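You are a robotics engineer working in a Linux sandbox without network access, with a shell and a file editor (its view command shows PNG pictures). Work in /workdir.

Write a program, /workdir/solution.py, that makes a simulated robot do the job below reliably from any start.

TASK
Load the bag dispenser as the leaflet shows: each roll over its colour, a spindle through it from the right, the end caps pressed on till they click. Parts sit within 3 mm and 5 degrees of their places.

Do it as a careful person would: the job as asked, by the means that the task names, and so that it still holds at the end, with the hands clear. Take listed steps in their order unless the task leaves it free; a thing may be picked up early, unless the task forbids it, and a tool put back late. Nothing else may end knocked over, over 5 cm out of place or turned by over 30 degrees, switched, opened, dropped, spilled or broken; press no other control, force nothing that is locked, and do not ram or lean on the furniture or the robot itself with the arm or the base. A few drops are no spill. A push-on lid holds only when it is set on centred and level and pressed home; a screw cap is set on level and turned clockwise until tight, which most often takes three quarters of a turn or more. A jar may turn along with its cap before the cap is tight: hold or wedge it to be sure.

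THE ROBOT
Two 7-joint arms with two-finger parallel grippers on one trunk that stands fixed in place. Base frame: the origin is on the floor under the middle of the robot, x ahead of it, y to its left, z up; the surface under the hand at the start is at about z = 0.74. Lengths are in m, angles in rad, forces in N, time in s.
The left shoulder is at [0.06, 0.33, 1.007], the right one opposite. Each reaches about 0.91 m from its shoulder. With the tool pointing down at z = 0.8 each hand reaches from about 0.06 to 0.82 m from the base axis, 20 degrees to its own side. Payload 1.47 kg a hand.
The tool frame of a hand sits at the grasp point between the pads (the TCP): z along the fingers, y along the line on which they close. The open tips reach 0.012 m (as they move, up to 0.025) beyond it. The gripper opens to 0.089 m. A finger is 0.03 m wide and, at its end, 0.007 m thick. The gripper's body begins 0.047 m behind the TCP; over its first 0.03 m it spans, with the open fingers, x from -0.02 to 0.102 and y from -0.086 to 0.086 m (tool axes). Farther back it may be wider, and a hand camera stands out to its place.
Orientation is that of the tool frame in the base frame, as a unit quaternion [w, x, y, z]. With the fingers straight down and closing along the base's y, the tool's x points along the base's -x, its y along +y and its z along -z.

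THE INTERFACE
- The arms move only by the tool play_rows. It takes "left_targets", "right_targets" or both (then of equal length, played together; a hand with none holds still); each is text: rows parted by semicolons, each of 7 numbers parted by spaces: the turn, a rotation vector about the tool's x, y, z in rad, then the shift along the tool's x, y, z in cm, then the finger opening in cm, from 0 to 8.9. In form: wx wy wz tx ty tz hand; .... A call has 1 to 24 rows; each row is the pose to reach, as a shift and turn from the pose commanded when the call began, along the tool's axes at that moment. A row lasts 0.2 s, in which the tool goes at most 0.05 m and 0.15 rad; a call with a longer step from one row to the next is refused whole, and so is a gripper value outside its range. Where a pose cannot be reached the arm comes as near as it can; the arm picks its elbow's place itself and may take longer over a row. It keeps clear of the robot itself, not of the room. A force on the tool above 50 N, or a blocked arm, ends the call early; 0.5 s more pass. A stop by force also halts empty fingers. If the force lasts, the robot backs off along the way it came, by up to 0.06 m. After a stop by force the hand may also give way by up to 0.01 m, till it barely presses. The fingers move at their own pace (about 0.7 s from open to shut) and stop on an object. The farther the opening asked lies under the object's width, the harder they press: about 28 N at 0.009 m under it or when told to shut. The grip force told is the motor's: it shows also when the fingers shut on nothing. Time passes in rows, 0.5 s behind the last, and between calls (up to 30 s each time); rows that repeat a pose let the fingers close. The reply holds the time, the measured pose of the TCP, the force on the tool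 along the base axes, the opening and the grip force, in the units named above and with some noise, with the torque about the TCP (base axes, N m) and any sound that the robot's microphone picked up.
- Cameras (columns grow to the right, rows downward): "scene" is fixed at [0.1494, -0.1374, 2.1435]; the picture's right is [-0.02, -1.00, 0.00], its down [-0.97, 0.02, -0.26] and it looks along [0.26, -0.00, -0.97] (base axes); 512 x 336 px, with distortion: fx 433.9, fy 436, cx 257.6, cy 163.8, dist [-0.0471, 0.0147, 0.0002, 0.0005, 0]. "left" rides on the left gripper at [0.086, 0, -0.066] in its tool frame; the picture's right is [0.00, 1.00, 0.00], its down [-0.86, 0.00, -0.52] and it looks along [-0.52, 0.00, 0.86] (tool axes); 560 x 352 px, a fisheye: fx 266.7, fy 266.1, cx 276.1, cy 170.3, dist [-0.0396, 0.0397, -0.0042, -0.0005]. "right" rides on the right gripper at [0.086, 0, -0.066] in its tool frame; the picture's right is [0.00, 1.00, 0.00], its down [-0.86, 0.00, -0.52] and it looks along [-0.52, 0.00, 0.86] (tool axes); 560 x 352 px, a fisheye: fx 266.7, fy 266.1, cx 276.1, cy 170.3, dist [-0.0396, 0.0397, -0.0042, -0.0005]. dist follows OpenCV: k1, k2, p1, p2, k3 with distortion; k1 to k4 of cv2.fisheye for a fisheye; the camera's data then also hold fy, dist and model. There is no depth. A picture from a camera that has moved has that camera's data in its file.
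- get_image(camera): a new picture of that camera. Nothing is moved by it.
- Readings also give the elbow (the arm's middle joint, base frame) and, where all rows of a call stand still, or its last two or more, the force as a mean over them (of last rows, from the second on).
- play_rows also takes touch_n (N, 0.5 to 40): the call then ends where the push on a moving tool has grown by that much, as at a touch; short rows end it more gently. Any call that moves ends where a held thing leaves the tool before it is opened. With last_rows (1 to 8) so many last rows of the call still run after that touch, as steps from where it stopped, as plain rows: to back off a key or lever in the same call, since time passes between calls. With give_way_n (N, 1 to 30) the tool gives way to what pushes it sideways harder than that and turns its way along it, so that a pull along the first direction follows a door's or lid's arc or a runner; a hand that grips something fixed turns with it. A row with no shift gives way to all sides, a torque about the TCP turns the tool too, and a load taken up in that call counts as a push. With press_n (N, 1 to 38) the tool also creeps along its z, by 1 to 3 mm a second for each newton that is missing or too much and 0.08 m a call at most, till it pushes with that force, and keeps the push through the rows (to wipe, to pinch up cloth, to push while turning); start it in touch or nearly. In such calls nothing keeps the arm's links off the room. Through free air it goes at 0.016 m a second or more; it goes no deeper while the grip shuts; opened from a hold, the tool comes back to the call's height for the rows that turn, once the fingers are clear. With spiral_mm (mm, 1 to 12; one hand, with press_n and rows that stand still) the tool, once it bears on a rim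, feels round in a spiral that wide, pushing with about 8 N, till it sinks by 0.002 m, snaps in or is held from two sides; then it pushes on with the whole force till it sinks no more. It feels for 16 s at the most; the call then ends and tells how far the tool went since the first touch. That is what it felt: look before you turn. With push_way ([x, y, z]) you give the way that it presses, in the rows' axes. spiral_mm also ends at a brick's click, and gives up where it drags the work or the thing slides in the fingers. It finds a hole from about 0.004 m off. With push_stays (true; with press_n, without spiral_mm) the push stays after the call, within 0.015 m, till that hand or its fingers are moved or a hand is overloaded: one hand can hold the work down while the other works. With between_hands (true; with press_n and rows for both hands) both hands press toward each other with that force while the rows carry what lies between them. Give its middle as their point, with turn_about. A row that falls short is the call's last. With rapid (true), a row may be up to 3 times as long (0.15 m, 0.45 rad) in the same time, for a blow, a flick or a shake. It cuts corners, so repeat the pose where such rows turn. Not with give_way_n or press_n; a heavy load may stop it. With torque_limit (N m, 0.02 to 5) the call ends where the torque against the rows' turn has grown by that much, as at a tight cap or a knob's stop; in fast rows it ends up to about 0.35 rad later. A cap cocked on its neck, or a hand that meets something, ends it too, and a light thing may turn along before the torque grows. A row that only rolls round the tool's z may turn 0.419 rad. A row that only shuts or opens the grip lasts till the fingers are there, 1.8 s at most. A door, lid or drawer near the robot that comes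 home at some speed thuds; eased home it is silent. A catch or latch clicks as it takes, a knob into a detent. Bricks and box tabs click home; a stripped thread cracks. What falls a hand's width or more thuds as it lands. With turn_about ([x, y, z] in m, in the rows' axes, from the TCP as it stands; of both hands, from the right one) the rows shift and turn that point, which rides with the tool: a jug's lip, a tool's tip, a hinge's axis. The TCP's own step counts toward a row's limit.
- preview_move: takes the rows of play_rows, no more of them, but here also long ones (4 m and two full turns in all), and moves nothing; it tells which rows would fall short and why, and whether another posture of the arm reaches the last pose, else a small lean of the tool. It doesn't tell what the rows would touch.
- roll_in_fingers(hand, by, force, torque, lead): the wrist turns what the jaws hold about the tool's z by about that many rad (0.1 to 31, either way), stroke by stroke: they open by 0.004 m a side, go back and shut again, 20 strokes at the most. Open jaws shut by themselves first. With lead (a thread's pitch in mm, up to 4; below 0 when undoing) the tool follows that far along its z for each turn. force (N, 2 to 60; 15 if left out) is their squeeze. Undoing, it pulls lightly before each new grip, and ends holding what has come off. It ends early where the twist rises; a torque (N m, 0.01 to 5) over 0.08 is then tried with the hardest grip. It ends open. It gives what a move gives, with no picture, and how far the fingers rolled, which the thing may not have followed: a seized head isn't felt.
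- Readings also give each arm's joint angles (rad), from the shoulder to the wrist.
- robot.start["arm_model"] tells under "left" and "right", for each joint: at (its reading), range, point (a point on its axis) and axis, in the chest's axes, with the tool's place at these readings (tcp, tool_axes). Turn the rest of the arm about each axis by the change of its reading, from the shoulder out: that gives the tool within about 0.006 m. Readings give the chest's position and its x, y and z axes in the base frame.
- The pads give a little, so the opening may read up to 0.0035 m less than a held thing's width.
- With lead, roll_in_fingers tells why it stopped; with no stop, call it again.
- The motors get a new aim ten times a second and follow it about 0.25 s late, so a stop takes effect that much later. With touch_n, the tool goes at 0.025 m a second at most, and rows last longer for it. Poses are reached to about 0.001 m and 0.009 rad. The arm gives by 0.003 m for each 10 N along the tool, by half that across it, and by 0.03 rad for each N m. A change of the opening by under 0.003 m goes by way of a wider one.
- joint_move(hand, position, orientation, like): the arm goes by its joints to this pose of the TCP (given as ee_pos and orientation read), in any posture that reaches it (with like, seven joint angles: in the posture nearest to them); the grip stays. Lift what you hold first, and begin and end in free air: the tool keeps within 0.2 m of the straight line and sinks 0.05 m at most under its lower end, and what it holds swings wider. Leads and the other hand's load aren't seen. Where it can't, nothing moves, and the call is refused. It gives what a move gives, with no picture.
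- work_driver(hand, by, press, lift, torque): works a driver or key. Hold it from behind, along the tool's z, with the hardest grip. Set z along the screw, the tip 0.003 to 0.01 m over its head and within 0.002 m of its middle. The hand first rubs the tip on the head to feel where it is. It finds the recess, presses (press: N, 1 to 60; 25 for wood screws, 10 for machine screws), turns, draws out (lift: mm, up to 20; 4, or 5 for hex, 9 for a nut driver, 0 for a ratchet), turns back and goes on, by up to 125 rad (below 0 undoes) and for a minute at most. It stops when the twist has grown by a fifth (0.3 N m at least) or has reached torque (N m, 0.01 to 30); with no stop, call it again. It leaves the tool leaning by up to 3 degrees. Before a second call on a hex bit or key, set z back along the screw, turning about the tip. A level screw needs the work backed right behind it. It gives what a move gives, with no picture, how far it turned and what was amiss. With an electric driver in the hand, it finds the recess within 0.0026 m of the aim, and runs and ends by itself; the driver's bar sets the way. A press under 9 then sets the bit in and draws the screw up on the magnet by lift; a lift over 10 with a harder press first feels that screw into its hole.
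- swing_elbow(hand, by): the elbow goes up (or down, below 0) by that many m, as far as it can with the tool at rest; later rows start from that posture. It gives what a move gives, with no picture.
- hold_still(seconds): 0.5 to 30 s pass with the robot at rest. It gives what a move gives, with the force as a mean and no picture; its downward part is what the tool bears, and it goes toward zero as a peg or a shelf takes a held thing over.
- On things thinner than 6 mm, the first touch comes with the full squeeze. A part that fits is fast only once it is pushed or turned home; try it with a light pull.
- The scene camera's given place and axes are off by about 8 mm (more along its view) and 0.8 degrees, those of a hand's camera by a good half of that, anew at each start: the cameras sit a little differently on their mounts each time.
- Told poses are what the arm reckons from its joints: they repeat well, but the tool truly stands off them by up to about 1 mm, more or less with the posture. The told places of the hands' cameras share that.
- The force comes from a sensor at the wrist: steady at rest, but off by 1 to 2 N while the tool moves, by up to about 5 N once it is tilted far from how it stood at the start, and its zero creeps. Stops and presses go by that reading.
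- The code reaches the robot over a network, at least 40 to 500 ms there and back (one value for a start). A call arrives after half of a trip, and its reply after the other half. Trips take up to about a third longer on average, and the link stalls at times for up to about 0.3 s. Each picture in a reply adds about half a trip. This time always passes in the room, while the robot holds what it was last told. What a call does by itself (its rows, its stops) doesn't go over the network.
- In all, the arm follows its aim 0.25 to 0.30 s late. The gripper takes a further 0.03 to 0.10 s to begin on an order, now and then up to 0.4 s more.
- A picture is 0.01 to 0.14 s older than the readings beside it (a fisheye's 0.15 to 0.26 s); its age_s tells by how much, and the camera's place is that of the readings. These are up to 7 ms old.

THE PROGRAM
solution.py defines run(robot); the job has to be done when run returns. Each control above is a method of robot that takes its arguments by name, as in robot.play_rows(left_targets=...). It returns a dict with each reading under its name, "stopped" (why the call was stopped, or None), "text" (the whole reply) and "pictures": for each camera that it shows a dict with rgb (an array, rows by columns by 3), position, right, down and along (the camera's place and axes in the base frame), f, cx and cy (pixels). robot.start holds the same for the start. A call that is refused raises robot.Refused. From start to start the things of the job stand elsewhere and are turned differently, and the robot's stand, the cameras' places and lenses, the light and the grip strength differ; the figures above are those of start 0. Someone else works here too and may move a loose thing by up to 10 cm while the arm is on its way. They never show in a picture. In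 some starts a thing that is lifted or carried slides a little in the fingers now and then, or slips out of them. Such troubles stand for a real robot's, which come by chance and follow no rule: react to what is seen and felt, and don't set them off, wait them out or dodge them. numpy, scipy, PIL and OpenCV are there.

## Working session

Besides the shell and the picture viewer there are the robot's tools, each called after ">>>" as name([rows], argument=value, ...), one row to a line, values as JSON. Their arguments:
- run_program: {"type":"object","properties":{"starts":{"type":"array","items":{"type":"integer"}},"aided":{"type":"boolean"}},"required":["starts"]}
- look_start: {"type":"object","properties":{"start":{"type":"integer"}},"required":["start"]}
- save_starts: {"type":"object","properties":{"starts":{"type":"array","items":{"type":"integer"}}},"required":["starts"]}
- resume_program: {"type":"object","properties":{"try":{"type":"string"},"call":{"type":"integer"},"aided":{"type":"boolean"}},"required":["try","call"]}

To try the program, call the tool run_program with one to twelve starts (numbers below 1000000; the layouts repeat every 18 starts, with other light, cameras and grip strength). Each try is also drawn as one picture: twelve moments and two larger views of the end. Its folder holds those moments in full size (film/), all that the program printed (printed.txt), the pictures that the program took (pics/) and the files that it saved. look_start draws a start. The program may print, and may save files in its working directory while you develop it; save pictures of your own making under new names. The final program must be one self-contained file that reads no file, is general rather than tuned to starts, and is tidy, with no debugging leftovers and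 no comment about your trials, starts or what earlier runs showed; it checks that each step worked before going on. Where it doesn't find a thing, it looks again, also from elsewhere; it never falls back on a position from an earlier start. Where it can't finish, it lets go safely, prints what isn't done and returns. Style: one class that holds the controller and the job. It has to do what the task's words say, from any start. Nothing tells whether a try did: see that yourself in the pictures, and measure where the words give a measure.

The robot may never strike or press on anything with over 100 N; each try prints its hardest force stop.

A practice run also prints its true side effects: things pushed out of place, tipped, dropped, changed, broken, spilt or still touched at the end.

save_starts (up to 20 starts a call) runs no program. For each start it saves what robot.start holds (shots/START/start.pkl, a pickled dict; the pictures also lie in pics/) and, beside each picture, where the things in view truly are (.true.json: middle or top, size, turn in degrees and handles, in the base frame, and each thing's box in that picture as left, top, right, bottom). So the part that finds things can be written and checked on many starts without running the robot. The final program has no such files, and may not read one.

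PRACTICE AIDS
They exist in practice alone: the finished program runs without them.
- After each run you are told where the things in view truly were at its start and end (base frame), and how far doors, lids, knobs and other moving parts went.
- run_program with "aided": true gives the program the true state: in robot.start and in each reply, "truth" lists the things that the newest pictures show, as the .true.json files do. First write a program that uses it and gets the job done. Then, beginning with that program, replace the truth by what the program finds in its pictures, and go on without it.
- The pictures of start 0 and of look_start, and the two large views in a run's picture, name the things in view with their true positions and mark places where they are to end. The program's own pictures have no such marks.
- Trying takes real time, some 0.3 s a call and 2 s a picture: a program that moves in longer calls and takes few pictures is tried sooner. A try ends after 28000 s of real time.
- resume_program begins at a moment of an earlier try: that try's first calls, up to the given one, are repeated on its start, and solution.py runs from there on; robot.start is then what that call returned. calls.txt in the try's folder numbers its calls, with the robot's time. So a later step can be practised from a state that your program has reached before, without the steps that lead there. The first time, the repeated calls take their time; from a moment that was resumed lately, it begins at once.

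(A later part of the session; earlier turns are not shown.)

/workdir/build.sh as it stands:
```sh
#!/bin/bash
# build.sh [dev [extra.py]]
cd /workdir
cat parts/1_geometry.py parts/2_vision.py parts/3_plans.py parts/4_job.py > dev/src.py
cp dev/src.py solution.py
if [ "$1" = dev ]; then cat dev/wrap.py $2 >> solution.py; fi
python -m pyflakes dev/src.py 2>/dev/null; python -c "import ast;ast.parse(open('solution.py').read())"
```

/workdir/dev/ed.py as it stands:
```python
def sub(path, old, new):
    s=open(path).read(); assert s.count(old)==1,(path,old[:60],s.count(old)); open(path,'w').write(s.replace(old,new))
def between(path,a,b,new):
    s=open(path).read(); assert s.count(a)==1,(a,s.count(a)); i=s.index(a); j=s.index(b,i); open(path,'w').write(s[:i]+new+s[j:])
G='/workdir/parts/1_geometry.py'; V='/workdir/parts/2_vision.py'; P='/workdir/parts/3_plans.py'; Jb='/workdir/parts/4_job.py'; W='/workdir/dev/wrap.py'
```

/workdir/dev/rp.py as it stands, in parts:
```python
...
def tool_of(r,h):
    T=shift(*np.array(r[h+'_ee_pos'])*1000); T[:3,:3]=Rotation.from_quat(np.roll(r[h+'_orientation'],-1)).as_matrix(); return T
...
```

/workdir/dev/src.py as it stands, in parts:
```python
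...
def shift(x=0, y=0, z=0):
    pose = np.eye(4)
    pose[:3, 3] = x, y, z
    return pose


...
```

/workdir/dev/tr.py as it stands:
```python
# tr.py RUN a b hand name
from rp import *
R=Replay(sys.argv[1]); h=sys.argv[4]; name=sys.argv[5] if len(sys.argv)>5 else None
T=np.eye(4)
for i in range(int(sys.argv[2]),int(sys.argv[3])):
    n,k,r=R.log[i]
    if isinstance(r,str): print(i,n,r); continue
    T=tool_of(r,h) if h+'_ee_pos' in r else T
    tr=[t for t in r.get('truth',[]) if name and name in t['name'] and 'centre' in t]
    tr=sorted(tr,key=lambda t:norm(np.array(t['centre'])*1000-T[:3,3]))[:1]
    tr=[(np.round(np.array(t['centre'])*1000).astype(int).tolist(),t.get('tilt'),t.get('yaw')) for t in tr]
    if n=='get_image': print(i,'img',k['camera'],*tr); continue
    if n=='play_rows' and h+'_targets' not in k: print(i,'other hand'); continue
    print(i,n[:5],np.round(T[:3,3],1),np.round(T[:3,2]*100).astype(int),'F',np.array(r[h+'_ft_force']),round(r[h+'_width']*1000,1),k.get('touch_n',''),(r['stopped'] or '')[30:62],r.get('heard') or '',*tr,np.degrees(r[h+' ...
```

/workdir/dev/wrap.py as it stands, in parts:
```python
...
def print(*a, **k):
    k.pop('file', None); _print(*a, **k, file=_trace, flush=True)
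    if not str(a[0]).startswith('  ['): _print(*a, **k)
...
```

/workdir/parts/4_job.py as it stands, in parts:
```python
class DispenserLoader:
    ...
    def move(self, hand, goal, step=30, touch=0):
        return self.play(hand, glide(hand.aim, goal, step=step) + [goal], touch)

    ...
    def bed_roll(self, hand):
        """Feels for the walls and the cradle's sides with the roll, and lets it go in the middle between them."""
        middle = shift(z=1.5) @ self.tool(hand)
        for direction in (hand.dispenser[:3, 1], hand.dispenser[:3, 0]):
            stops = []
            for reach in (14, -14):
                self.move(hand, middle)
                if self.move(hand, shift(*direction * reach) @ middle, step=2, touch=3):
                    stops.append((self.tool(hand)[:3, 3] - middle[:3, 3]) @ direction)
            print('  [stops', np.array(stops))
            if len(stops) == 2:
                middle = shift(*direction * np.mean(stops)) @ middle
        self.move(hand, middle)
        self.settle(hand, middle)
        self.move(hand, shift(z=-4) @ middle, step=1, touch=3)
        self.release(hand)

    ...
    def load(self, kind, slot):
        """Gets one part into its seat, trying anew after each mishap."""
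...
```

```bash
cd /workdir/dev && cat > hist.py <<'EOF'
import sys,glob,pickle,numpy as np
d=glob.glob(f'/workdir/runs/{sys.argv[1]}*')[0]; log=pickle.load(open(d+'/log.pkl','rb'))
last={}
for i,(n,k,r) in enumerate(log):
    if isinstance(r,str): continue
    for t in r.get('truth',[]):
        if 'bag roll' in t['name'] and 'centre' in t and abs(t['centre'][2]-0.797)<0.004:
            c=tuple(np.round(np.array(t['centre'])*1000).astype(int).tolist())
            if last.get(t['name'])!=c: print(i,n,t['name'][:5],c,end=' | ')
            last[t['name']]=c
EOF
python hist.py 014_start30; echo; python tr.py 014_start30 336 360 left "blue"
```

```text
44 play_rows blue  (688, -174, 799) | 45 play_rows blue  (688, -174, 800) | 46 play_rows blue  (688, -171, 799) | 48 play_rows blue  (688, -178, 800) | 49 play_rows blue  (687, -175, 800) | 50 play_rows blue  (692, -176, 800) | 51 play_rows blue  (687, -174, 800) | 53 play_rows blue  (688, -175, 798) | 54 play_rows blue  (689, -175, 799) | 56 play_rows blue  (688, -175, 798) | 57 play_rows blue  (690, -174, 797) | 58 play_rows blue  (691, -174, 797) | 77 play_rows black (610, -175, 797) | 78 play_rows black (610, -175, 799) | 79 play_rows black (610, -171, 799) | 80 play_rows black (610, -174, 799) | 81 play_rows black (611, -179, 798) | 82 play_rows black (610, -175, 799) | 83 play_rows black (613, -176, 799) | 84 play_rows black (611, -174, 799) | 85 play_rows black (607, -174, 799) | 86 play_rows black (610, -175, 798) | 87 play_rows black (610, -175, 799) | 88 play_rows black (610, -174, 797) | 89 play_rows black (611, -174, 797) | 110 play_rows green (532, -176, 798) | 111 play_rows green (532, -177, 800) | 112 play_rows green (532, -171, 799) | 113 play_rows green (533, -176, 799) | 114 play_rows green (532, -179, 799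) | 115 play_rows green (532, -175, 800) | 116 play_rows green (535, -175, 799) | 117 play_rows green (532, -174, 800) | 119 play_rows green (532, -175, 799) | 121 play_rows green (532, -174, 798) | 122 play_rows green (530, -174, 797) | 211 play_rows blue  (690, -174, 797) | 318 play_rows green (530, -174, 799) | 319 play_rows green (530, -171, 798) | 320 play_rows green (530, -174, 799) | 321 play_rows green (530, -179, 799) | 322 play_rows green (529, -175, 799) | 323 play_rows green (535, -175, 799) | 324 play_rows green (530, -174, 799) | 325 play_rows green (529, -175, 799) | 326 play_rows green (530, -175, 799) | 328 play_rows green (531, -175, 797) | 342 play_rows blue  (691, -175, 797) | 343 play_rows blue  (691, -175, 799) | 344 play_rows blue  (691, -171, 799) | 345 play_rows blue  (691, -175, 799) | 346 play_rows blue  (691, -179, 798) | 347 play_rows blue  (690, -175, 799) | 348 play_rows blue  (691, -175, 799) | 350 play_rows blue  (685, -175, 799) | 351 play_rows blue  (690, -175, 799) | 352 play_rows blue  (691, -175, 797) | 
336 play_ [ 649.5 -129.9  927.2] [ 32 -38 -87] F [ 0.2  0.3 -0.2] 88.8    ([690, -174, 797], 90, -180.0) 
337 img left ([690, -174, 797], 90, -180.0)
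338 play_ [ 682.5 -125.2  857.8] [ 12 -77 -63] F [ 0.3  0.1 -0.3] 64.0    ([690, -174, 797], 90, -180.0) 
339 img left ([690, -174, 797], 90, -180.0)
340 play_ [ 684.6 -144.9  843.3] [ 13 -76 -63] F [ 0.5 -0.2 -0.4] 64.0    ([690, -174, 797], 90, -180.0) 
341 play_ [ 688.3 -171.6  819.7] [ 12 -76 -63] F [ 0.3 -0.2 -0.1] 64.0 5   ([690, -174, 797], 90, -180.0) 
342 play_ [ 687.8 -172.2  819.6] [ 12 -76 -63] F [-2.4  0.8 -0.1] 47.6    ([691, -175, 797], 90, -179.0) 
343 play_ [ 688.2 -171.9  821.1] [ 12 -76 -63] F [ 0.5  0.  -1.9] 47.6    ([691, -175, 799], 90, -179.0) 
344 play_ [ 687.9 -167.8  821.1] [ 12 -76 -63] F [ 0.6 -0.5 -1.8] 47.6 3 the force on the tool changed by  ([691, -171, 799], 90, -180.0) 
345 play_ [ 688.  -172.2  820.8] [ 12 -76 -63] F [ 0.4 -0.3 -1.6] 47.6    ([691, -175, 799], 90, -179.0) 
346 play_ [ 688.  -175.8  820.8] [ 12 -76 -63] F [ 0.   0.3 -1.2] 47.6 3 the force on the tool changed by  ([691, -179, 798], 90, 180.0) 
347 play_ [ 687.6 -171.3  821.8] [ 12 -77 -63] F [ 0.   0.3 -1.7] 47.6    ([690, -175, 799], 91, 170.0) 
348 play_ [ 688.6 -171.7  821.2] [ 12 -77 -63] F [-0.2  0.  -1.6] 47.6 3 the force on the tool changed by  ([691, -175, 799], 90, 176.0) 
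349 play_ [ 687.8 -172.   821. ] [ 13 -76 -64] F [-0.3  0.  -1.4] 47.6    ([691, -175, 799], 90, -176.0) 
350 play_ [ 681.8 -171.7  821.9] [ 12 -76 -64] F [ 2.5 -0.1 -1.2] 47.6 3   ([685, -175, 799], 90, -178.0) 
351 play_ [ 687.7 -172.1  821. ] [ 12 -76 -64] F [ 0.3 -0.2 -1.4] 47.6    ([690, -175, 799], 90, -178.0) 
352 play_ [ 687.8 -172.   819.6] [ 12 -76 -64] F [0.5 0.1 0. ] 47.6 3 the force on the tool changed by  ([691, -175, 797], 90, -180.0) 
353 play_ [ 687.7 -172.   819.5] [ 12 -76 -64] F [ 0.2  0.2 -0.3] 50.4    ([691, -175, 797], 90, -180.0) 
354 play_ [ 687.7 -172.1  819.5] [ 12 -76 -64] F [ 0.3  0.  -0.3] 64.3    ([691, -175, 797], 90, -180.0) 
355 play_ [ 680.1 -126.1  858.1] [ 12 -76 -64] F [ 0.5  0.  -0.1] 64.3    ([691, -175, 797], 90, -180.0) 
356 play_ [ 629.3 -140.2  921.9] [ 39 -31 -87] F [0.4 0.1 0.1] 88.8    ([691, -175, 797], 90, -180.0) 
357 img left ([691, -175, 797], 90, -180.0)
358 play_ [ 379.2  509.5 1000.3] [   0    0 -100] F [-0.2  0.3  0.3] 88.8    ([691, -175, 797], 90, -180.0) 
359 other hand
```

```bash
cd /workdir/dev && python tr.py 014_start30 41 60 left "blue"; python tr.py 014_start30 116 125 left "green"; for s in 013_start25 013_start26 013_start27 013_start28 013_start29 014_start31 014_start32 014_start33 014_start34 014_start35 014_start36; do python - $s <<'EOF'
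import sys,glob,pickle,numpy as np
from rp import *
d=glob.glob(f'/workdir/runs/{sys.argv[1]}*')[0]; log=pickle.load(open(d+'/log.pkl','rb'))
out=[]
for i,(n,k,r) in enumerate(log):
    if n=='play_rows' and not isinstance(r,str) and 'left_targets' in k and 49<r['left_width']*1000<52:
        T=tool_of(r,'left')
        def roll(j):
            tr=[t for t in log[j][2].get('truth',[]) if 'bag roll' in t['name'] and 'centre' in t]
            if not tr: return None
            t=min(tr,key=lambda t:norm(np.array(t['centre'])*1000-T[:3,3])); return np.round(np.array(t['centre'])*1000).astype(int)
        out.append(f"z{np.round(T[:3,2]*100).astype(int)} Fz {log[i-1][2]['left_ft_force'][2]} {'S' if log[i-1][2]['stopped'] else '-'} x"+','.join(str(roll(j)[0]) for j in (i-1,i,i+1,i+2) if roll(j) is not None))
print(sys.argv[1],' | '.join(out))
EOF
done
```

```text
41 play_ [ 689.3 -166.9  862.3] [ 14 -64 -75] F [ 0.4  0.2 -2.1] 47.2    ([690, -175, 851], 90, 178.0) 
42 img left ([690, -175, 851], 90, 178.0)
43 play_ [ 686.5 -165.4  863.6] [ 14 -66 -74] F [ 0.4 -0.5 -1.7] 47.2    ([688, -174, 853], 92, 171.0) 
44 play_ [ 686.7 -165.5  809.6] [ 14 -66 -74] F [ 0.4 -0.1 -0.8] 47.2 4 the force on the tool changed by  ([688, -174, 799], 91, 174.0) 
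45 play_ [ 686.7 -165.4  811.1] [ 14 -66 -74] F [ 0.4  0.3 -1.5] 47.2    ([688, -174, 800], 91, 173.0) 
46 play_ [ 686.8 -162.6  810.5] [ 14 -66 -74] F [ 0.5 -1.  -1.7] 47.2 3 the force on the tool changed by  ([688, -171, 799], 91, 174.0) 
47 play_ [ 686.2 -165.2  811.9] [ 14 -66 -74] F [ 0.2  0.  -1.4] 47.2    ([687, -174, 801], 91, 173.0) 
48 play_ [ 687.5 -169.7  811.5] [ 14 -66 -74] F [ 0.   1.  -1.5] 47.2 3 the force on the tool changed by  ([688, -178, 800], 91, 174.0) 
49 play_ [ 685.9 -166.4  811.5] [ 14 -66 -74] F [ 0.3 -0.2 -1.8] 47.2    ([687, -175, 800], 91, 173.0) 
50 play_ [ 690.6 -167.1  811.5] [ 14 -66 -74] F [-0.4  0.1 -0.9] 47.2 3 the force on the tool changed by  ([692, -176, 800], 91, 174.0) 
51 play_ [ 686.1 -165.6  811. ] [ 14 -66 -74] F [ 0.6 -0.1 -1.8] 47.2    ([687, -174, 800], 91, 174.0) 
52 play_ [ 683.9 -166.   812.2] [ 14 -66 -74] F [ 1.7 -0.4 -0.6] 47.2 3 the force on the tool changed by  ([685, -175, 801], 91, 174.0) 
53 play_ [ 686.9 -166.3  809.5] [ 14 -66 -74] F [ 0.5 -0.2 -1.5] 47.2    ([688, -175, 798], 91, 175.0) 
54 play_ [ 687.9 -166.   810.1] [ 14 -66 -74] F [ 0.5  0.  -1.7] 47.2    ([689, -175, 799], 91, 175.0) 
55 play_ [ 687.8 -166.1  810.2] [ 14 -66 -74] F [ 0.4 -0.2 -1.6] 47.2    ([689, -175, 799], 91, 175.0) 
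56 play_ [ 687.3 -166.1  808.7] [ 14 -65 -74] F [ 0.4 -0.1  0.4] 47.2 3 the force on the tool changed by  ([688, -175, 798], 91, 177.0) 
57 play_ [ 687.3 -166.   808.6] [ 14 -65 -74] F [ 0.8 -0.1 -0.5] 49.6    ([690, -174, 797], 90, -180.0) 
58 play_ [ 687.3 -166.1  808.7] [ 14 -65 -74] F [ 0.7  0.  -0.3] 63.6    ([691, -174, 797], 90, -180.0) 
59 play_ [ 679.2 -126.5  853.5] [ 14 -65 -74] F [ 0.4 -0.6 -0.2] 63.6    ([691, -174, 797], 90, -180.0) 
116 play_ [ 536.  -172.8  813.5] [  0 -19 -98] F [-0.8 -0.3 -0.6] 48.0 3 the force on the tool changed by  ([535, -175, 799], 91, 3.0) 
117 play_ [ 532.9 -171.9  813.7] [  0 -19 -98] F [ 0.   0.3 -1.2] 48.0    ([532, -174, 800], 91, 4.0) 
118 play_ [ 529.  -172.6  814.5] [  0 -19 -98] F [ 0.8 -0.2 -0.4] 48.0 3 the force on the tool changed by  ([528, -175, 801], 90, 3.0) 
119 play_ [ 532.8 -172.8  813.1] [  0 -19 -98] F [-0.1  0.1 -1.3] 48.0    ([532, -175, 799], 90, 3.0) 
120 play_ [ 532.5 -172.9  812.9] [  0 -19 -98] F [ 0.3 -0.2 -1.4] 48.0    ([532, -175, 799], 90, 3.0) 
121 play_ [ 532.5 -172.3  811.7] [  0 -19 -98] F [ 0.1 -0.5  0.5] 48.0 3 the force on the tool changed by  ([532, -174, 798], 90, 2.0) 
122 play_ [ 532.4 -172.2  811.6] [  0 -19 -98] F [-0.1 -0.3 -0.2] 50.0    ([530, -174, 797], 90, 0.0) 
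123 play_ [ 532.4 -172.2  811.7] [  0 -19 -98] F [-0.2 -0.1  0. ] 64.0    ([530, -174, 797], 90, 0.0) 
124 play_ [ 532.5 -160.9  870.3] [  0 -19 -98] F [ 0.3  0.  -0.1] 64.0    ([530, -174, 797], 90, 0.0) 
013_start25 z[  1 -34 -94] Fz 0.2 S x638,638,638,638 | z[   0    1 -100] Fz 0.7 S x560,560,560,560 | z[   0   -1 -100] Fz 0.1 S x482,482,482,482
013_start26 z[  1 -36 -93] Fz -0.2 S x638,638,638,638 | z[   1    0 -100] Fz 0.4 S x560,560,560,560 | z[   0   -2 -100] Fz 0.4 S x482,482,482,482
013_start27 z[  1 -35 -94] Fz 0.5 S x638,638,638,638 | z[   0   -1 -100] Fz 0.3 S x560,560,560,560 | z[   1    1 -100] Fz 1.5 S x482,481,481,481
013_start28 z[  1 -66 -75] Fz -0.9 S x688,688,688,688 | z[  0 -18 -98] Fz 0.2 S x610,610,610,610 | z[   0   -1 -100] Fz 0.4 S x532,532,532,532
013_start29 z[  0 -31 -95] Fz 0.6 S x638,638,638,638 | z[   0    0 -100] Fz 2.1 - x560,560,560,560 | z[   0   -1 -100] Fz 0.9 S x482,483,483,483
014_start31 z[ 13 -64 -76] Fz 0.9 S x688,689,690,690 | z[  0 -50 -87] Fz 0.0 S x611,611,611,611 | z[   0   -1 -100] Fz 0.0 S x532,532,532,532
014_start32 z[  1 -51 -86] Fz 0.4 S x638,638,638,638 | z[   0    1 -100] Fz 0.4 S x560,560,560,560 | z[   0    0 -100] Fz 0.6 S x482,482,482,482
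014_start33 z[  0 -55 -84] Fz 0.5 - x688,688,688,688 | z[   0    1 -100] Fz -0.3 S x610,610,610,610 | z[  0 -19 -98] Fz 0.5 S x532,532,532,532
014_start34 z[  0 -52 -86] Fz 0.4 S x638,638,638,638
014_start35 z[  1 -17 -99] Fz 0.9 S x638,638,638,638 | z[   1   -1 -100] Fz 0.1 S x560,560,560,560 | z[   0    0 -100] Fz -0.4 S x482,482,482,482
014_start36 z[  0 -65 -76] Fz 0.5 S x638,638,638,638 | z[  0 -18 -98] Fz 0.4 S x560,560,560,560 | z[   0    1 -100] Fz 1.4 S x482,482,482,482
```

```bash
cd /workdir/dev && cat > e21.py <<'EOF'
from ed import *
sub(Jb, "self.move(hand, shift(z=-4) @ middle, step=1, touch=3)", "self.move(hand, shift(z=-6) @ middle, step=1, touch=8)")
EOF
python e21.py && cd .. && ./build.sh dev
```

```text
(no output)
```

>>> run_program(starts=[30,32,37,38,39,40,41,42], aided=true)

```text
start 30: the program ran to its end; ended at 2723 s after 1586 calls; force stops 0; side effects: none; picture: runs/015_start30/film.png
truly, at the start (base frame, m): green bag roll middle [0.771, 0.128, 0.769], turned -7.0 degrees; spindle middle [0.432, -0.372, 0.761], turned 1.0 degrees; black bag roll middle [0.616, 0.147, 0.769], turned -7.0 degrees; spindle middle [0.492, -0.371, 0.761], turned 1.0 degrees; blue bag roll middle [0.693, 0.138, 0.769], turned -7.0 degrees; spindle middle [0.551, -0.37, 0.761], turned -179.0 degrees; end cap middle [0.612, 0.024, 0.753], turned 93.0 degrees; end cap middle [0.526, -0.065, 0.753], turned 95.0 degrees; end cap middle [0.66, -0.027, 0.753], turned 70.0 degrees; spindle rest middle [0.491, -0.363, 0.752], turned -89.0 degrees; roll board middle [0.693, 0.138, 0.744], turned -97.0 degrees
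truly, at the end (base frame, m): green bag roll middle [0.531, -0.176, 0.797], turned 0.0 degrees; spindle middle [0.687, -0.181, 0.797], turned -180.0 degrees; black bag roll middle [0.611, -0.175, 0.797], turned -180.0 degrees; spindle middle [0.61, -0.18, 0.797], turned 0.0 degrees; blue bag roll middle [0.689, -0.175, 0.797], turned 0.0 degrees; spindle middle [0.531, -0.18, 0.797], turned 0.0 degrees; end cap middle [0.61, -0.086, 0.797], turned 180.0 degrees; end cap middle [0.531, -0.086, 0.797], turned 179.0 degrees; end cap middle [0.687, -0.086, 0.797], turned -180.0 degrees; yellow cloth middle [0.422, 0.586, 0.757], its own corners [[0.341, 0.613, 0.741], [0.358, 0.533, 0.741], [0.539, 0.538, 0.741], [0.394, 0.66, 0.769]], 28% lying open; spindle rest middle [0.489, -0.364, 0.752], turned -90.0 degrees; pink cloth middle [0.592, 0.588, 0.759], its own corners [[0.525, 0.647, 0.741], [0.584, 0.601, 0.741], [0.613, 0.47, 0.741], [0.552, 0.645, 0.753]], 22% lying open; squeegee strip middle [0.575, -0.615, 0.747], turned -2.0 degrees; hair comb middle [0.575, -0.66, 0.754], turned 2.0 degrees; front castor middle [0.702, -0.609, 0.747], turned 3.0 degrees; front castor middle [0.7, -0.657, 0.747], turned -5.0 degrees
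Trying again: the right hand did not get there: out of reach.
Trying again: the right hand did not get there: out of reach.
Trying again: the right hand did not get there: out of reach.
Trying again: the right hand did not get there: out of reach.
Trying again: the right hand did not get there: out of reach.
Trying again: the right hand did not get there: out of reach.
Trying again: the right hand did not get there: out of reach.
Trying again: the right hand did not get there: out of reach.
Trying again: the right hand did not get there: out of reach.
Trying again: the right hand did not get there: out of reach.
Trying again: the right hand did not get there: out of reach.
Trying again: the right hand did not get there: out of reach.
Trying again: the right hand did not get there: out of reach.
Trying again: the right hand did not get there: out of reach.
Trying again: the right hand did not get there: out of reach.
Trying again: the right hand did not get there: out of reach.
Trying again: the right hand did not get there: out of reach.
Trying again: the right hand did not get there: out of reach.
Trying again: the right hand did not get there: out of reach.
Trying again: the right hand did not get there: out of reach.
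Trying again: the right hand did not get there: out of reach.
Trying again: the right hand did not get there: out of reach.
Trying again: the right hand did not get there: out of reach.
Trying again: the right hand did not get there: out of reach.
Trying again: the right hand did not get there: out of reach.
The dispenser is loaded.
calls 1587 pictures 359 cpu 192

start 32: the program ran to its end; ended at 903 s after 443 calls; force stops 0; side effects: none; picture: runs/015_start32/film.png
truly, at the start (base frame, m): green bag roll middle [0.678, 0.146, 0.769], turned -4.0 degrees; spindle middle [0.458, -0.383, 0.761], turned 39.0 degrees; black bag roll middle [0.522, 0.156, 0.769], turned -4.0 degrees; spindle middle [0.504, -0.345, 0.761], turned 39.0 degrees; blue bag roll middle [0.6, 0.151, 0.769], turned -4.0 degrees; spindle middle [0.55, -0.308, 0.761], turned -141.0 degrees; end cap middle [0.493, 0.018, 0.753], turned 54.0 degrees; end cap middle [0.426, -0.058, 0.753], turned 89.0 degrees; end cap middle [0.651, 0.013, 0.753], turned 103.0 degrees; spindle rest middle [0.499, -0.339, 0.752], turned -51.0 degrees; dispenser leaflet middle [0.812, -0.193, 0.873], turned -95.0 degrees; roll board middle [0.6, 0.151, 0.744], turned -94.0 degrees
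truly, at the end (base frame, m): green bag roll middle [0.482, -0.126, 0.797], turned 0.0 degrees; spindle middle [0.482, -0.131, 0.797], turned 0.0 degrees; black bag roll middle [0.561, -0.126, 0.797], turned 0.0 degrees; spindle middle [0.56, -0.131, 0.797], turned 0.0 degrees; blue bag roll middle [0.639, -0.125, 0.797], turned -180.0 degrees; spindle middle [0.638, -0.131, 0.797], turned 0.0 degrees; end cap middle [0.482, -0.036, 0.797], turned 180.0 degrees; end cap middle [0.638, -0.036, 0.797], turned 1.0 degrees; end cap middle [0.56, -0.036, 0.797], turned 0.0 degrees; yellow cloth middle [0.372, 0.635, 0.757], its own corners [[0.292, 0.663, 0.741], [0.308, 0.583, 0.741], [0.49, 0.588, 0.741], [0.344, 0.71, 0.769]], 28% lying open; squeegee strip middle [0.525, -0.565, 0.747], turned -2.0 degrees; hair comb middle [0.525, -0.61, 0.754], turned 2.0 degrees; pink cloth middle [0.542, 0.638, 0.759], its own corners [[0.475, 0.697, 0.741], [0.534, 0.651, 0.741], [0.563, 0.519, 0.741], [0.502, 0.695, 0.753]], 22% lying open; spindle rest middle [0.499, -0.339, 0.752], turned -51.0 degrees; front castor middle [0.652, -0.559, 0.747], turned 3.0 degrees; front castor middle [0.65, -0.607, 0.747], turned -5.0 degrees
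Trying again: the right hand did not get there: out of reach.
Trying again: the right hand did not get there: out of reach.
Trying again: the right hand did not get there: out of reach.
The dispenser is loaded.
calls 444 pictures 109 cpu 63

start 37: the program ran to its end; ended at 2817 s after 1613 calls; force stops 0; side effects: none; picture: runs/015_start37/film.png
truly, at the start (base frame, m): green bag roll middle [0.563, 0.253, 0.769], turned 13.0 degrees; spindle middle [0.432, -0.356, 0.761], turned 12.0 degrees; black bag roll middle [0.411, 0.218, 0.769], turned 13.0 degrees; spindle middle [0.491, -0.344, 0.761], turned 12.0 degrees; blue bag roll middle [0.487, 0.236, 0.769], turned 13.0 degrees; spindle middle [0.548, -0.332, 0.761], turned -168.0 degrees; end cap middle [0.392, 0.008, 0.753], turned 70.0 degrees; end cap middle [0.601, 0.04, 0.753], turned 90.0 degrees; end cap middle [0.539, 0.093, 0.753], turned 111.0 degrees; roll board middle [0.487, 0.236, 0.744], turned -77.0 degrees
truly, at the end (base frame, m): green bag roll middle [0.483, -0.075, 0.797], turned 0.0 degrees; spindle middle [0.639, -0.081, 0.797], turned 0.0 degrees; black bag roll middle [0.56, -0.075, 0.797], turned 0.0 degrees; spindle middle [0.483, -0.081, 0.797], turned 0.0 degrees; blue bag roll middle [0.639, -0.075, 0.797], turned 180.0 degrees; spindle middle [0.561, -0.081, 0.797], turned -180.0 degrees; end cap middle [0.639, 0.014, 0.797], turned 0.0 degrees; end cap middle [0.561, 0.014, 0.797], turned 149.0 degrees; end cap middle [0.483, 0.014, 0.797], turned 8.0 degrees; hair comb middle [0.525, -0.56, 0.754], turned 2.0 degrees; squeegee strip middle [0.525, -0.515, 0.747], turned -2.0 degrees; yellow cloth middle [0.372, 0.685, 0.757], its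 own corners [[0.292, 0.713, 0.741], [0.308, 0.633, 0.741], [0.49, 0.638, 0.741], [0.344, 0.76, 0.769]], 28% lying open; spindle rest middle [0.489, -0.336, 0.752], turned -78.0 degrees; pink cloth middle [0.542, 0.688, 0.759], its own corners [[0.475, 0.747, 0.741], [0.534, 0.701, 0.741], [0.563, 0.569, 0.741], [0.502, 0.745, 0.753]], 22% lying open; sole plate middle [0.565, -0.676, 0.747], turned -180.0 degrees; front castor middle [0.652, -0.509, 0.747], turned 3.0 degrees
Trying again: the right hand did not get there: out of reach.
Trying again: the right hand did not get there: out of reach.
Trying again: the right hand did not get there: out of reach.
Trying again: the right hand did not get there: out of reach.
Trying again: the right hand did not get there: out of reach.
Trying again: the right hand did not get there: out of reach.
Trying again: the right hand did not get there: out of reach.
Trying again: the right hand did not get there: out of reach.
Trying again: the right hand did not get there: out of reach.
Trying again: the right hand did not get there: out of reach.
Trying again: the right hand did not get there: out of reach.
Trying again: the right hand did not get there: out of reach.
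Trying again: the right hand did not get there: out of reach.
Trying again: the right hand did not get there: out of reach.
Trying again: the right hand did not get there: out of reach.
Trying again: the right hand did not get there: out of reach.
Trying again: the right hand did not get there: out of reach.
Trying again: the right hand did not get there: out of reach.
Trying again: the right hand did not get there: out of reach.
Trying again: the right hand did not get there: out of reach.
Trying again: the right hand did not get there: out of reach.
Trying again: the right hand did not get there: out of reach.
Trying again: the right hand did not get there: out of reach.
Trying again: the right hand did not get there: out of reach.
Trying again: the right hand did not get there: out of reach.
The dispenser is loaded.
calls 1614 pictures 379 cpu 307

start 38: the program ran to its end; ended at 775 s after 410 calls; force stops 0; side effects: none; picture: runs/015_start38/film.png
truly, at the start (base frame, m): green bag roll middle [0.673, 0.102, 0.769], turned -8.0 degrees; spindle middle [0.394, -0.406, 0.761], turned -18.0 degrees; black bag roll middle [0.518, 0.124, 0.769], turned -8.0 degrees; spindle middle [0.451, -0.424, 0.761], turned -18.0 degrees; blue bag roll middle [0.596, 0.113, 0.769], turned -8.0 degrees; spindle middle [0.507, -0.442, 0.761], turned 162.0 degrees; end cap middle [0.405, -0.021, 0.753], turned 79.0 degrees; end cap middle [0.503, -0.045, 0.753], turned 56.0 degrees; end cap middle [0.599, -0.004, 0.753], turned 113.0 degrees; spindle rest middle [0.453, -0.417, 0.752], turned -108.0 degrees; dispenser leaflet middle [0.788, -0.286, 0.873], turned -95.0 degrees; roll board middle [0.596, 0.113, 0.744], turned -98.0 degrees
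truly, at the end (base frame, m): green bag roll middle [0.482, -0.175, 0.797], turned -180.0 degrees; spindle middle [0.639, -0.18, 0.797], turned -179.0 degrees; black bag roll middle [0.56, -0.175, 0.797], turned 0.0 degrees; spindle middle [0.561, -0.18, 0.797], turned -180.0 degrees; blue bag roll middle [0.638, -0.175, 0.797], turned -180.0 degrees; spindle middle [0.483, -0.18, 0.797], turned -180.0 degrees; end cap middle [0.639, -0.086, 0.797], turned 1.0 degrees; end cap middle [0.483, -0.086, 0.797], turned 180.0 degrees; end cap middle [0.561, -0.086, 0.797], turned 2.0 degrees; yellow cloth middle [0.372, 0.586, 0.757], its own corners [[0.291, 0.613, 0.741], [0.308, 0.533, 0.741], [0.489, 0.538, 0.741], [0.344, 0.66, 0.769]], 28% lying open; spindle rest middle [0.451, -0.416, 0.752], turned -108.0 degrees; pink cloth middle [0.542, 0.588, 0.759], its own corners [[0.475, 0.647, 0.741], [0.534, 0.601, 0.741], [0.563, 0.47, 0.741], [0.502, 0.645, 0.753]], 22% lying open; squeegee strip middle [0.525, -0.615, 0.747], turned -2.0 degrees; hair comb middle [0.525, -0.66, 0.754], turned 2.0 degrees; front castor middle [0.652, -0.609, 0.747], turned 3.0 degrees; front castor middle [0.65, -0.657, 0.747], turned -5.0 degrees
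Trying again: the right hand did not get there: out of reach.
Trying again: the right hand did not get there: out of reach.
Trying again: the right hand did not get there: out of reach.
Trying again: the right hand did not get there: out of reach.
Trying again: the right hand did not get there: out of reach.
Trying again: the right hand did not get there: out of reach.
The dispenser is loaded.
calls 411 pictures 101 cpu 66

start 39: the program ran to its end; ended at 2419 s after 1483 calls; force stops 0; side effects: none; picture: runs/015_start39/film.png
truly, at the start (base frame, m): green bag roll middle [0.742, 0.145, 0.769], turned 2.0 degrees; spindle middle [0.549, -0.412, 0.761], turned -36.0 degrees; black bag roll middle [0.586, 0.138, 0.769], turned 2.0 degrees; spindle middle [0.598, -0.448, 0.761], turned -36.0 degrees; blue bag roll middle [0.664, 0.141, 0.769], turned 2.0 degrees; spindle middle [0.645, -0.482, 0.761], turned 144.0 degrees; end cap middle [0.432, -0.038, 0.753], turned 100.0 degrees; end cap middle [0.563, 0.037, 0.753], turned 54.0 degrees; end cap middle [0.692, -0.011, 0.753], turned 76.0 degrees; roll board middle [0.664, 0.141, 0.744], turned -88.0 degrees; yellow cloth middle [0.372, 0.585, 0.757], its own corners [[0.292, 0.613, 0.741], [0.308, 0.533, 0.741], [0.49, 0.538, 0.741], [0.344, 0.66, 0.769]], 28% lying open; pink cloth middle [0.542, 0.588, 0.759], its own corners [[0.475, 0.647, 0.741], [0.534, 0.601, 0.741], [0.563, 0.469, 0.741], [0.502, 0.645, 0.753]], 22% lying open
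truly, at the end (base frame, m): green bag roll middle [0.482, -0.175, 0.797], turned 0.0 degrees; spindle middle [0.483, -0.181, 0.797], turned 180.0 degrees; black bag roll middle [0.56, -0.176, 0.797], turned 0.0 degrees; spindle middle [0.561, -0.181, 0.797], turned -180.0 degrees; blue bag roll middle [0.641, -0.176, 0.797], turned 180.0 degrees; spindle middle [0.639, -0.181, 0.797], turned -180.0 degrees; end cap middle [0.483, -0.086, 0.797], turned 179.0 degrees; end cap middle [0.561, -0.086, 0.797], turned 0.0 degrees; end cap middle [0.639, -0.086, 0.797], turned 0.0 degrees; yellow cloth middle [0.372, 0.585, 0.757], its own corners [[0.292, 0.613, 0.741], [0.308, 0.533, 0.741], [0.49, 0.538, 0.741], [0.344, 0.66, 0.769]], 28% lying open; pink cloth middle [0.542, 0.588, 0.759], its own corners [[0.475, 0.647, 0.741], [0.534, 0.601, 0.741], [0.563, 0.469, 0.741], [0.502, 0.645, 0.753]], 22% lying open; squeegee strip middle [0.525, -0.615, 0.747], turned -2.0 degrees; hair comb middle [0.525, -0.66, 0.754], turned 2.0 degrees; spindle rest middle [0.601, -0.441, 0.752], turned -126.0 degrees; front castor middle [0.652, -0.609, 0.747], turned 3.0 degrees; front castor middle [0.65, -0.657, 0.747], turned -5.0 degrees
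Trying again: the right hand did not get there: out of reach.
Trying again: the right hand did not get there: out of reach.
Trying again: the right hand did not get there: out of reach.
Trying again: the right hand did not get there: out of reach.
Trying again: the right hand did not get there: out of reach.
Trying again: the right hand did not get there: out of reach.
Trying again: the right hand did not get there: out of reach.
Trying again: the right hand did not get there: out of reach.
Trying again: the right hand did not get there: out of reach.
Trying again: the right hand did not get there: out of reach.
Trying again: the right hand did not get there: out of reach.
Trying again: the right hand did not get there: out of reach.
Trying again: the right hand did not get there: out of reach.
Trying again: the right hand did not get there: out of reach.
Trying again: the right hand did not get there: out of reach.
Trying again: the right hand did not get there: out of reach.
Trying again: the right hand did not get there: out of reach.
Trying again: the left hand did not get there: out of reach.
Trying again: the right hand did not get there: out of reach.
Trying again: the right hand did not get there: out of reach.
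Trying again: the right hand did not get there: out of reach.
Trying again: the right hand did not get there: out of reach.
Trying again: the right hand did not get there: out of reach.
Trying again: the right hand did not get there: out of reach.
The dispenser is loaded.
calls 1484 pictures 339 cpu 161

start 40: the program ran to its end; ended at 2777 s after 1512 calls; force stops 0; side effects: none; picture: runs/015_start40/film.png
truly, at the start (base frame, m): green bag roll middle [0.699, 0.094, 0.769], turned -23.0 degrees; spindle middle [0.43, -0.439, 0.761], turned -8.0 degrees; black bag roll middle [0.555, 0.154, 0.769], turned -23.0 degrees; spindle middle [0.489, -0.447, 0.761], turned -8.0 degrees; blue bag roll middle [0.627, 0.124, 0.769], turned -23.0 degrees; spindle middle [0.547, -0.455, 0.761], turned 172.0 degrees; end cap middle [0.56, -0.017, 0.753], turned 99.0 degrees; end cap middle [0.668, -0.06, 0.753], turned 92.0 degrees; end cap middle [0.715, -0.011, 0.753], turned 121.0 degrees; roll board middle [0.627, 0.124, 0.744], turned -113.0 degrees; spindle rest middle [0.489, -0.44, 0.752], turned -98.0 degrees
truly, at the end (base frame, m): green bag roll middle [0.532, -0.176, 0.797], turned 0.0 degrees; spindle middle [0.689, -0.18, 0.797], turned -180.0 degrees; black bag roll middle [0.61, -0.175, 0.797], turned -180.0 degrees; spindle middle [0.611, -0.18, 0.797], turned -180.0 degrees; blue bag roll middle [0.691, -0.175, 0.797], turned -180.0 degrees; spindle middle [0.533, -0.18, 0.797], turned 0.0 degrees; end cap middle [0.532, -0.086, 0.797], turned 1.0 degrees; end cap middle [0.611, -0.086, 0.797], turned 0.0 degrees; end cap middle [0.689, -0.086, 0.797], turned 180.0 degrees; yellow cloth middle [0.422, 0.586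, 0.757], its own corners [[0.341, 0.613, 0.741], [0.358, 0.533, 0.741], [0.539, 0.538, 0.741], [0.394, 0.66, 0.769]], 28% lying open; spindle rest middle [0.489, -0.44, 0.752], turned -98.0 degrees; pink cloth middle [0.592, 0.588, 0.759], its own corners [[0.525, 0.647, 0.741], [0.584, 0.601, 0.741], [0.613, 0.47, 0.741], [0.552, 0.645, 0.753]], 22% lying open; squeegee strip middle [0.575, -0.615, 0.747], turned -2.0 degrees; hair comb middle [0.575, -0.66, 0.754], turned 2.0 degrees; front castor middle [0.702, -0.609, 0.747], turned 3.0 degrees; front castor middle [0.7, -0.657, 0.747], turned -5.0 degrees
Trying again: the right hand did not get there: out of reach.
Trying again: the right hand did not get there: out of reach.
Trying again: the right hand did not get there: out of reach.
Trying again: the right hand did not get there: out of reach.
Trying again: the right hand did not get there: out of reach.
Trying again: the right hand did not get there: out of reach.
Trying again: the right hand did not get there: out of reach.
Trying again: the right hand did not get there: out of reach.
Trying again: the right hand did not get there: out of reach.
Trying again: the right hand did not get there: out of reach.
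Trying again: the right hand did not get there: out of reach.
Trying again: the right hand did not get there: out of reach.
Trying again: the right hand did not get there: out of reach.
Trying again: the right hand did not get there: out of reach.
Trying again: the right hand did not get there: out of reach.
Trying again: the right hand did not get there: out of reach.
Trying again: the right hand did not get there: out of reach.
Trying again: the right hand did not get there: out of reach.
Trying again: the right hand did not get there: out of reach.
Trying again: the right hand did not get there: out of reach.
Trying again: the right hand did not get there: out of reach.
Trying again: the right hand did not get there: out of reach.
Trying again: the right hand did not get there: out of reach.
That did not work: the roll is no longer where it was.
The dispenser is loaded.
calls 1513 pictures 348 cpu 171

start 41: the program ran to its end; ended at 799 s after 404 calls; force stops 0; side effects: none; picture: runs/015_start41/film.png
truly, at the start (base frame, m): green bag roll middle [0.626, 0.168, 0.769], turned 12.0 degrees; spindle middle [0.442, -0.39, 0.761], turned -1.0 degrees; black bag roll middle [0.473, 0.134, 0.769], turned 12.0 degrees; spindle middle [0.502, -0.391, 0.761], turned -1.0 degrees; blue bag roll middle [0.549, 0.151, 0.769], turned 12.0 degrees; spindle middle [0.561, -0.392, 0.761], turned 179.0 degrees; end cap middle [0.546, -0.037, 0.753], turned 67.0 degrees; end cap middle [0.621, -0.007, 0.753], turned 56.0 degrees; end cap middle [0.72, -0.004, 0.753], turned 75.0 degrees; roll board middle [0.549, 0.151, 0.744], turned -77.0 degrees; yellow cloth middle [0.422, 0.586, 0.757], its own corners [[0.341, 0.613, 0.741], [0.358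, 0.533, 0.741], [0.539, 0.538, 0.741], [0.394, 0.66, 0.769]], 28% lying open; spindle rest middle [0.502, -0.383, 0.752], turned -91.0 degrees
truly, at the end (base frame, m): green bag roll middle [0.533, -0.176, 0.797], turned 0.0 degrees; spindle middle [0.689, -0.18, 0.797], turned 0.0 degrees; black bag roll middle [0.61, -0.175, 0.797], turned -179.0 degrees; spindle middle [0.611, -0.18, 0.797], turned 0.0 degrees; blue bag roll middle [0.69, -0.175, 0.797], turned 179.0 degrees; spindle middle [0.533, -0.18, 0.797], turned -180.0 degrees; end cap middle [0.533, -0.086, 0.797], turned 180.0 degrees; end cap middle [0.611, -0.086, 0.797], turned 0.0 degrees; end cap middle [0.689, -0.086, 0.797], turned 180.0 degrees; yellow cloth middle [0.422, 0.586, 0.757], its own corners [[0.341, 0.613, 0.741], [0.358, 0.533, 0.741], [0.539, 0.538, 0.741], [0.394, 0.66, 0.769]], 28% lying open; spindle rest middle [0.502, -0.383, 0.752], turned -90.0 degrees; pink cloth middle [0.592, 0.588, 0.759], its own corners [[0.525, 0.647, 0.741], [0.584, 0.601, 0.741], [0.613, 0.47, 0.741], [0.552, 0.645, 0.753]], 22% lying open; squeegee strip middle [0.575, -0.615, 0.747], turned -2.0 degrees; hair comb middle [0.575, -0.66, 0.754], turned 2.0 degrees; front castor middle [0.702, -0.609, 0.747], turned 3.0 degrees; front castor middle [0.7, -0.657, 0.747], turned -5.0 degrees
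Trying again: the right hand did not get there: out of reach.
Trying again: the right hand did not get there: out of reach.
Trying again: the right hand did not get there: out of reach.
Trying again: the right hand did not get there: out of reach.
Trying again: the right hand did not get there: out of reach.
The dispenser is loaded.
calls 405 pictures 101 cpu 70

start 42: the program ran to its end; ended at 1215 s after 536 calls; force stops 0; side effects: none; picture: runs/015_start42/film.png
truly, at the start (base frame, m): green bag roll middle [0.559, 0.155, 0.769], turned 26.0 degrees; spindle middle [0.525, -0.44, 0.761], turned -7.0 degrees; black bag roll middle [0.419, 0.086, 0.769], turned 26.0 degrees; spindle middle [0.584, -0.448, 0.761], turned -7.0 degrees; blue bag roll middle [0.489, 0.121, 0.769], turned 26.0 degrees; spindle middle [0.642, -0.455, 0.761], turned 173.0 degrees; end cap middle [0.559, -0.017, 0.753], turned 66.0 degrees; end cap middle [0.574, -0.061, 0.753], turned 120.0 degrees; end cap middle [0.67, 0.011, 0.753], turned 71.0 degrees; roll board middle [0.489, 0.121, 0.744], turned -64.0 degrees
truly, at the end (base frame, m): green bag roll middle [0.532, -0.175, 0.797], turned 0.0 degrees; spindle middle [0.532, -0.18, 0.797], turned -180.0 degrees; black bag roll middle [0.611, -0.175, 0.797], turned -180.0 degrees; spindle middle [0.688, -0.18, 0.797], turned 0.0 degrees; blue bag roll middle [0.69, -0.175, 0.797], turned 0.0 degrees; spindle middle [0.611, -0.18, 0.797], turned 0.0 degrees; end cap middle [0.532, -0.086, 0.797], turned 180.0 degrees; end cap middle [0.687, -0.086, 0.797], turned -180.0 degrees; end cap middle [0.611, -0.086, 0.797], turned 179.0 degrees; yellow cloth middle [0.422, 0.586, 0.757], its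 own corners [[0.341, 0.613, 0.741], [0.358, 0.533, 0.741], [0.539, 0.538, 0.741], [0.394, 0.66, 0.769]], 28% lying open; pink cloth middle [0.592, 0.588, 0.759], its own corners [[0.525, 0.647, 0.741], [0.584, 0.601, 0.741], [0.613, 0.47, 0.741], [0.552, 0.645, 0.753]], 22% lying open; spindle rest middle [0.584, -0.44, 0.752], turned -97.0 degrees; squeegee strip middle [0.575, -0.615, 0.747], turned -2.0 degrees; hair comb middle [0.575, -0.66, 0.754], turned 2.0 degrees; front castor middle [0.702, -0.609, 0.747], turned 3.0 degrees; front castor middle [0.7, -0.657, 0.747], turned -5.0 degrees
Trying again: the right hand did not get there: out of reach.
Trying again: the right hand did not get there: out of reach.
Trying again: the right hand did not get there: out of reach.
Trying again: the right hand did not get there: out of reach.
Trying again: the right hand did not get there: out of reach.
Trying again: the right hand did not get there: out of reach.
That did not work: the roll is no longer where it was.
The dispenser is loaded.
calls 537 pictures 133 cpu 156
```

```bash
cd /workdir/dev && grep -n -m12 -E "back_spindle|press_cap|Trying" ../runs/015_start32/trace.txt; grep -n -m12 -E "back_spindle|press_cap|Trying" ../runs/015_start30/trace.txt
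```

```text
74:  [228-231] back_spindle [-78]  (0.0s)
77:  [233-234] press_cap ['left'] False (0.0s)
81:  [238-241] press_cap ['left'] False (0.0s)
85:  [245-248] press_cap ['left'] False (0.0s)
89:  [251-254] press_cap ['left'] False (0.0s)
93:  [257-260] press_cap ['left'] False (0.0s)
97:  [264-267] press_cap ['left'] False (0.0s)
101:  [270-273] press_cap ['left'] False (0.0s)
103:Trying again: the right hand did not get there: out of reach.
109:  [299-302] back_spindle [-78]  (0.0s)
112:  [304-305] press_cap ['left'] True (0.0s)
113:Trying again: the right hand did not get there: out of reach.
76:  [241-244] back_spindle [-78]  (0.0s)
79:  [246-247] press_cap ['left'] True (0.0s)
80:Trying again: the right hand did not get there: out of reach.
84:  [268-271] back_spindle [-78]  (0.0s)
87:  [274-275] press_cap ['left'] True (0.0s)
88:Trying again: the right hand did not get there: out of reach.
95:  [297-300] back_spindle [0]  (0.0s)
98:  [302-303] press_cap ['left'] True (0.0s)
99:Trying again: the right hand did not get there: out of reach.
111:  [349-352] back_spindle [0]  (0.0s)
114:  [354-355] press_cap ['left'] False (0.0s)
118:  [359-360] press_cap ['left'] False (0.0s)
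```

```bash
cd /workdir/dev && python tr.py 015_start30 241 254 right; python tr.py 015_start30 244 252 left "end cap"; echo; python tr.py 015_start32 228 250 left "end cap";python tr.py 015_start32 228 232 right; sed -n 70,104p ../runs/015_start32/trace.txt
```

```text
241 play_ [ 530.5 -314.8  815.5] [  0  20 -98] F [ 0.1 -0.3  0.8] 0.0    
242 play_ [ 531.2 -294.4  815.8] [  0  21 -98] F [ 0.  -1.4  0.5] 0.0 4  the force on the tool changed b  
243 play_ [ 530.7 -293.5  816.2] [  0  19 -98] F [  0.  -16.6   0.7] 0.0 25   
244 img left
245 other hand
246 other hand
247 other hand
248 other hand
249 other hand
250 play_ [ 530.  -326.2  817.5] [  0  17 -99] F [-0.2 -0.4  0.6] 0.0    
251 play_ [ 380.1 -508.9 1000.8] [   0    0 -100] F [ 0.2 -0.5  0.4] 0.0    
252 other hand
253 img left
244 img left ([533, -61, 796], 88, -67.0)
245 play_ [532.8 -53.  817. ] [   0    1 -100] F [-0.1 -0.2 -0.1] 26.0    ([532, -62, 797], 88, -67.0) 
246 play_ [533.3 -77.1 817.6] [   0    0 -100] F [-0.3  1.5  0.9] 26.0 10  the force on the tool changed b snap ([533, -86, 798], 89, -59.0) 
247 play_ [532.3 -77.5 816.7] [   0    1 -100] F [-0.2  0.1  0.2] 28.1    ([532, -86, 797], 90, 1.0) 
248 play_ [532.3 -77.5 816.7] [   0    1 -100] F [0.  0.1 0.3] 40.0    ([532, -86, 797], 90, 1.0) 
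249 play_ [532.4 -77.7 876.3] [   0    1 -100] F [-0.4  0.1  0.4] 40.0    ([532, -86, 797], 90, 1.0) 
250 other hand
251 other hand

228 other hand
229 other hand
230 other hand
231 img left ([483, -10, 797], 89, 53.0)
232 play_ [482.   -1.2 816. ] [   0    0 -100] F [ 0.4 -0.5 -0.1] 26.0    ([482, -11, 797], 89, 53.0) 
233 play_ [482.4 -16.7 816. ] [   0    0 -100] F [0.5 0.9 0. ] 26.0 10  the force on the tool changed b  ([482, -26, 797], 89, 52.0) 
234 play_ [481.5  -1.8 816.8] [   1   -1 -100] F [ 0.5 -0.2  0.3] 26.0    ([482, -11, 798], 89, 80.0) 
235 img left ([482, -11, 798], 89, 80.0)
236 play_ [481.4  -1.1 814.7] [   1   -1 -100] F [ 0.3 -0.1  0.2] 26.0    ([482, -10, 796], 89, 80.0) 
237 play_ [481.5  -1.6 814.7] [   0    0 -100] F [ 0.4 -0.3  0.4] 26.0    ([482, -11, 796], 89, 52.0) 
238 play_ [481.5 -20.  813.6] [  -1    0 -100] F [ 0.1  0.8 -0.1] 26.0 10  the force on the tool changed b  ([482, -29, 795], 89, 49.0) 
239 play_ [482.6 -27.3 813.8] [   0    0 -100] F [ 0.4  1.8 -0.2] 26.0 16 the force on the tool changed by  ([483, -37, 795], 89, 48.0) 
240 play_ [481.6 -20.9 814.7] [   0   -1 -100] F [ 0.2 -0.3  0. ] 26.0 3   ([482, -30, 796], 89, 59.0) 
241 play_ [480.3  -2.4 815.3] [   1   -1 -100] F [ 0.4 -0.3  0.1] 26.0    ([481, -12, 797], 89, 75.0) 
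242 img left ([481, -12, 797], 89, 75.0)
243 play_ [481.5  -2.1 818.7] [   1   -1 -100] F [-0.1 -0.3 -0.1] 26.0    ([482, -12, 800], 89, 76.0) 
244 play_ [481.3  -1.  818.2] [   1   -1 -100] F [ 0.3 -0.3  0.1] 26.0    ([482, -10, 800], 89, 75.0) 
245 play_ [482.  -27.7 817.3] [   0    2 -100] F [0.1 0.4 0.3] 26.0 10  the force on the tool changed b  ([482, -37, 798], 90, 8.0) 
246 play_ [482.2 -27.9 817.4] [  -1    2 -100] F [ 0.4  1.7 -0.1] 26.0 16 the force on the tool changed by  ([482, -37, 798], 90, 18.0) 
247 play_ [481.9 -21.9 817.3] [   0    1 -100] F [ 0.5 -0.3  0.1] 26.0 3   ([482, -31, 799], 89, 65.0) 
248 play_ [481.8  -1.9 818. ] [   1    0 -100] F [0.2 0.1 0.2] 26.0    ([482, -11, 799], 89, 82.0) 
249 img left ([482, -11, 799], 89, 82.0)
228 play_ [ 480.1 -265.7  816.1] [  0  20 -98] F [-0.1 -0.5  0.1] 0.0    
229 play_ [ 481.2 -244.4  816.6] [  0  20 -98] F [-0.2 -1.5  0.1] 0.0 4  the force on the tool changed b  
230 play_ [ 480.8 -243.9  816.6] [  0  20 -98] F [ -1.9 -20.4   2.6] 0.0 25   
231 img left
  [186-214] load ['spindle', 78]  (4.2s)
  [217-221] inspect ['cap', 'orange'] [494.   17.5 753.5] axis [56.  82.9 -1.1] q 0.98 | err [ 1.  -0.5  0.5] yaw -178.0 tilt 90 (1.8s)
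  [221-221] best_grasp ['left', 'cap'] cost 1.0 grip [-10.   0.  18.] axis [-100.    0.    0.] z [ -4.2   1.5 -99.9] y [-82.8  56.    4.3] (0.0s)
  [221-226] take ['left', 'cap']  (0.1s)
  [228-231] back_spindle [-78]  (0.0s)
  [231-232] measure_held ['left'] grip [-9.   1.7 18.9] axis [-179.    -0.     0.6] | err [ 1.7 -0.1  0. ] yaw 36.7 tilt 89 (0.2s)
  [233-234] advance ['left', 8] 9.69 (0.0s)
  [233-234] press_cap ['left'] False (0.0s)
  [234-235] advance ['left'] 24.59 (0.0s)
  [235-236] measure_held ['left'] grip [-9.1  1.7 18.6] axis [-179.    -0.     0.8] | err [ 1.2 -0.1  0.3] yaw 9.5 tilt 89 (0.2s)
  [238-239] advance ['left', 8] 6.34 (0.0s)
  [238-241] press_cap ['left'] False (0.0s)
  [241-242] advance ['left'] 23.94 (0.0s)
  [242-243] measure_held ['left'] grip [-9.   1.7 18.8] axis [-179.    -0.    -0.4] | err [ 1.1  0.5 -0.4] yaw 14.6 tilt 89 (0.2s)
  [245-246] advance ['left', 8] -1.13 (0.0s)
  [245-248] press_cap ['left'] False (0.0s)
  [248-249] advance ['left'] 24.66 (0.0s)
  [249-250] measure_held ['left'] grip [-9.1  1.6 18.8] axis [-179.   -0.   -2.] | err [ 1.4 -0.   0.2] yaw 7.3 tilt 89 (0.2s)
  [251-252] advance ['left', 8] -1.49 (0.0s)
  [251-254] press_cap ['left'] False (0.0s)
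  [254-255] advance ['left'] 25.01 (0.0s)
  [255-256] measure_held ['left'] grip [-9.1  1.6 19. ] axis [-179.    -0.    -2.7] | err [ 1.6  0.5 -0.4] yaw 28.7 tilt 89 (0.2s)
  [257-258] advance ['left', 8] -1.42 (0.0s)
  [257-260] press_cap ['left'] False (0.0s)
  [260-261] advance ['left'] 24.98 (0.0s)
  [261-262] measure_held ['left'] grip [-9.2  1.8 18.3] axis [-179.    -0.    -2.9] | err [ 1.4  0.2 -0.3] yaw -0.7 tilt 88 (0.2s)
  [264-265] advance ['left', 8] -1.6 (0.0s)
  [264-267] press_cap ['left'] False (0.0s)
  [267-268] advance ['left'] 24.79 (0.0s)
  [268-269] measure_held ['left'] grip [-9.2  1.6 18.5] axis [-179.    -0.    -4.1] | err [2.  0.4 0.2] yaw 11.7 tilt 89 (0.2s)
  [270-271] advance ['left', 8] -1.46 (0.0s)
  [270-273] press_cap ['left'] False (0.0s)
  [273-274] advance ['left'] 24.03 (0.0s)
Trying again: the right hand did not get there: out of reach.
  [280-281] advance ['left', 1] -0.27 (0.0s)
```

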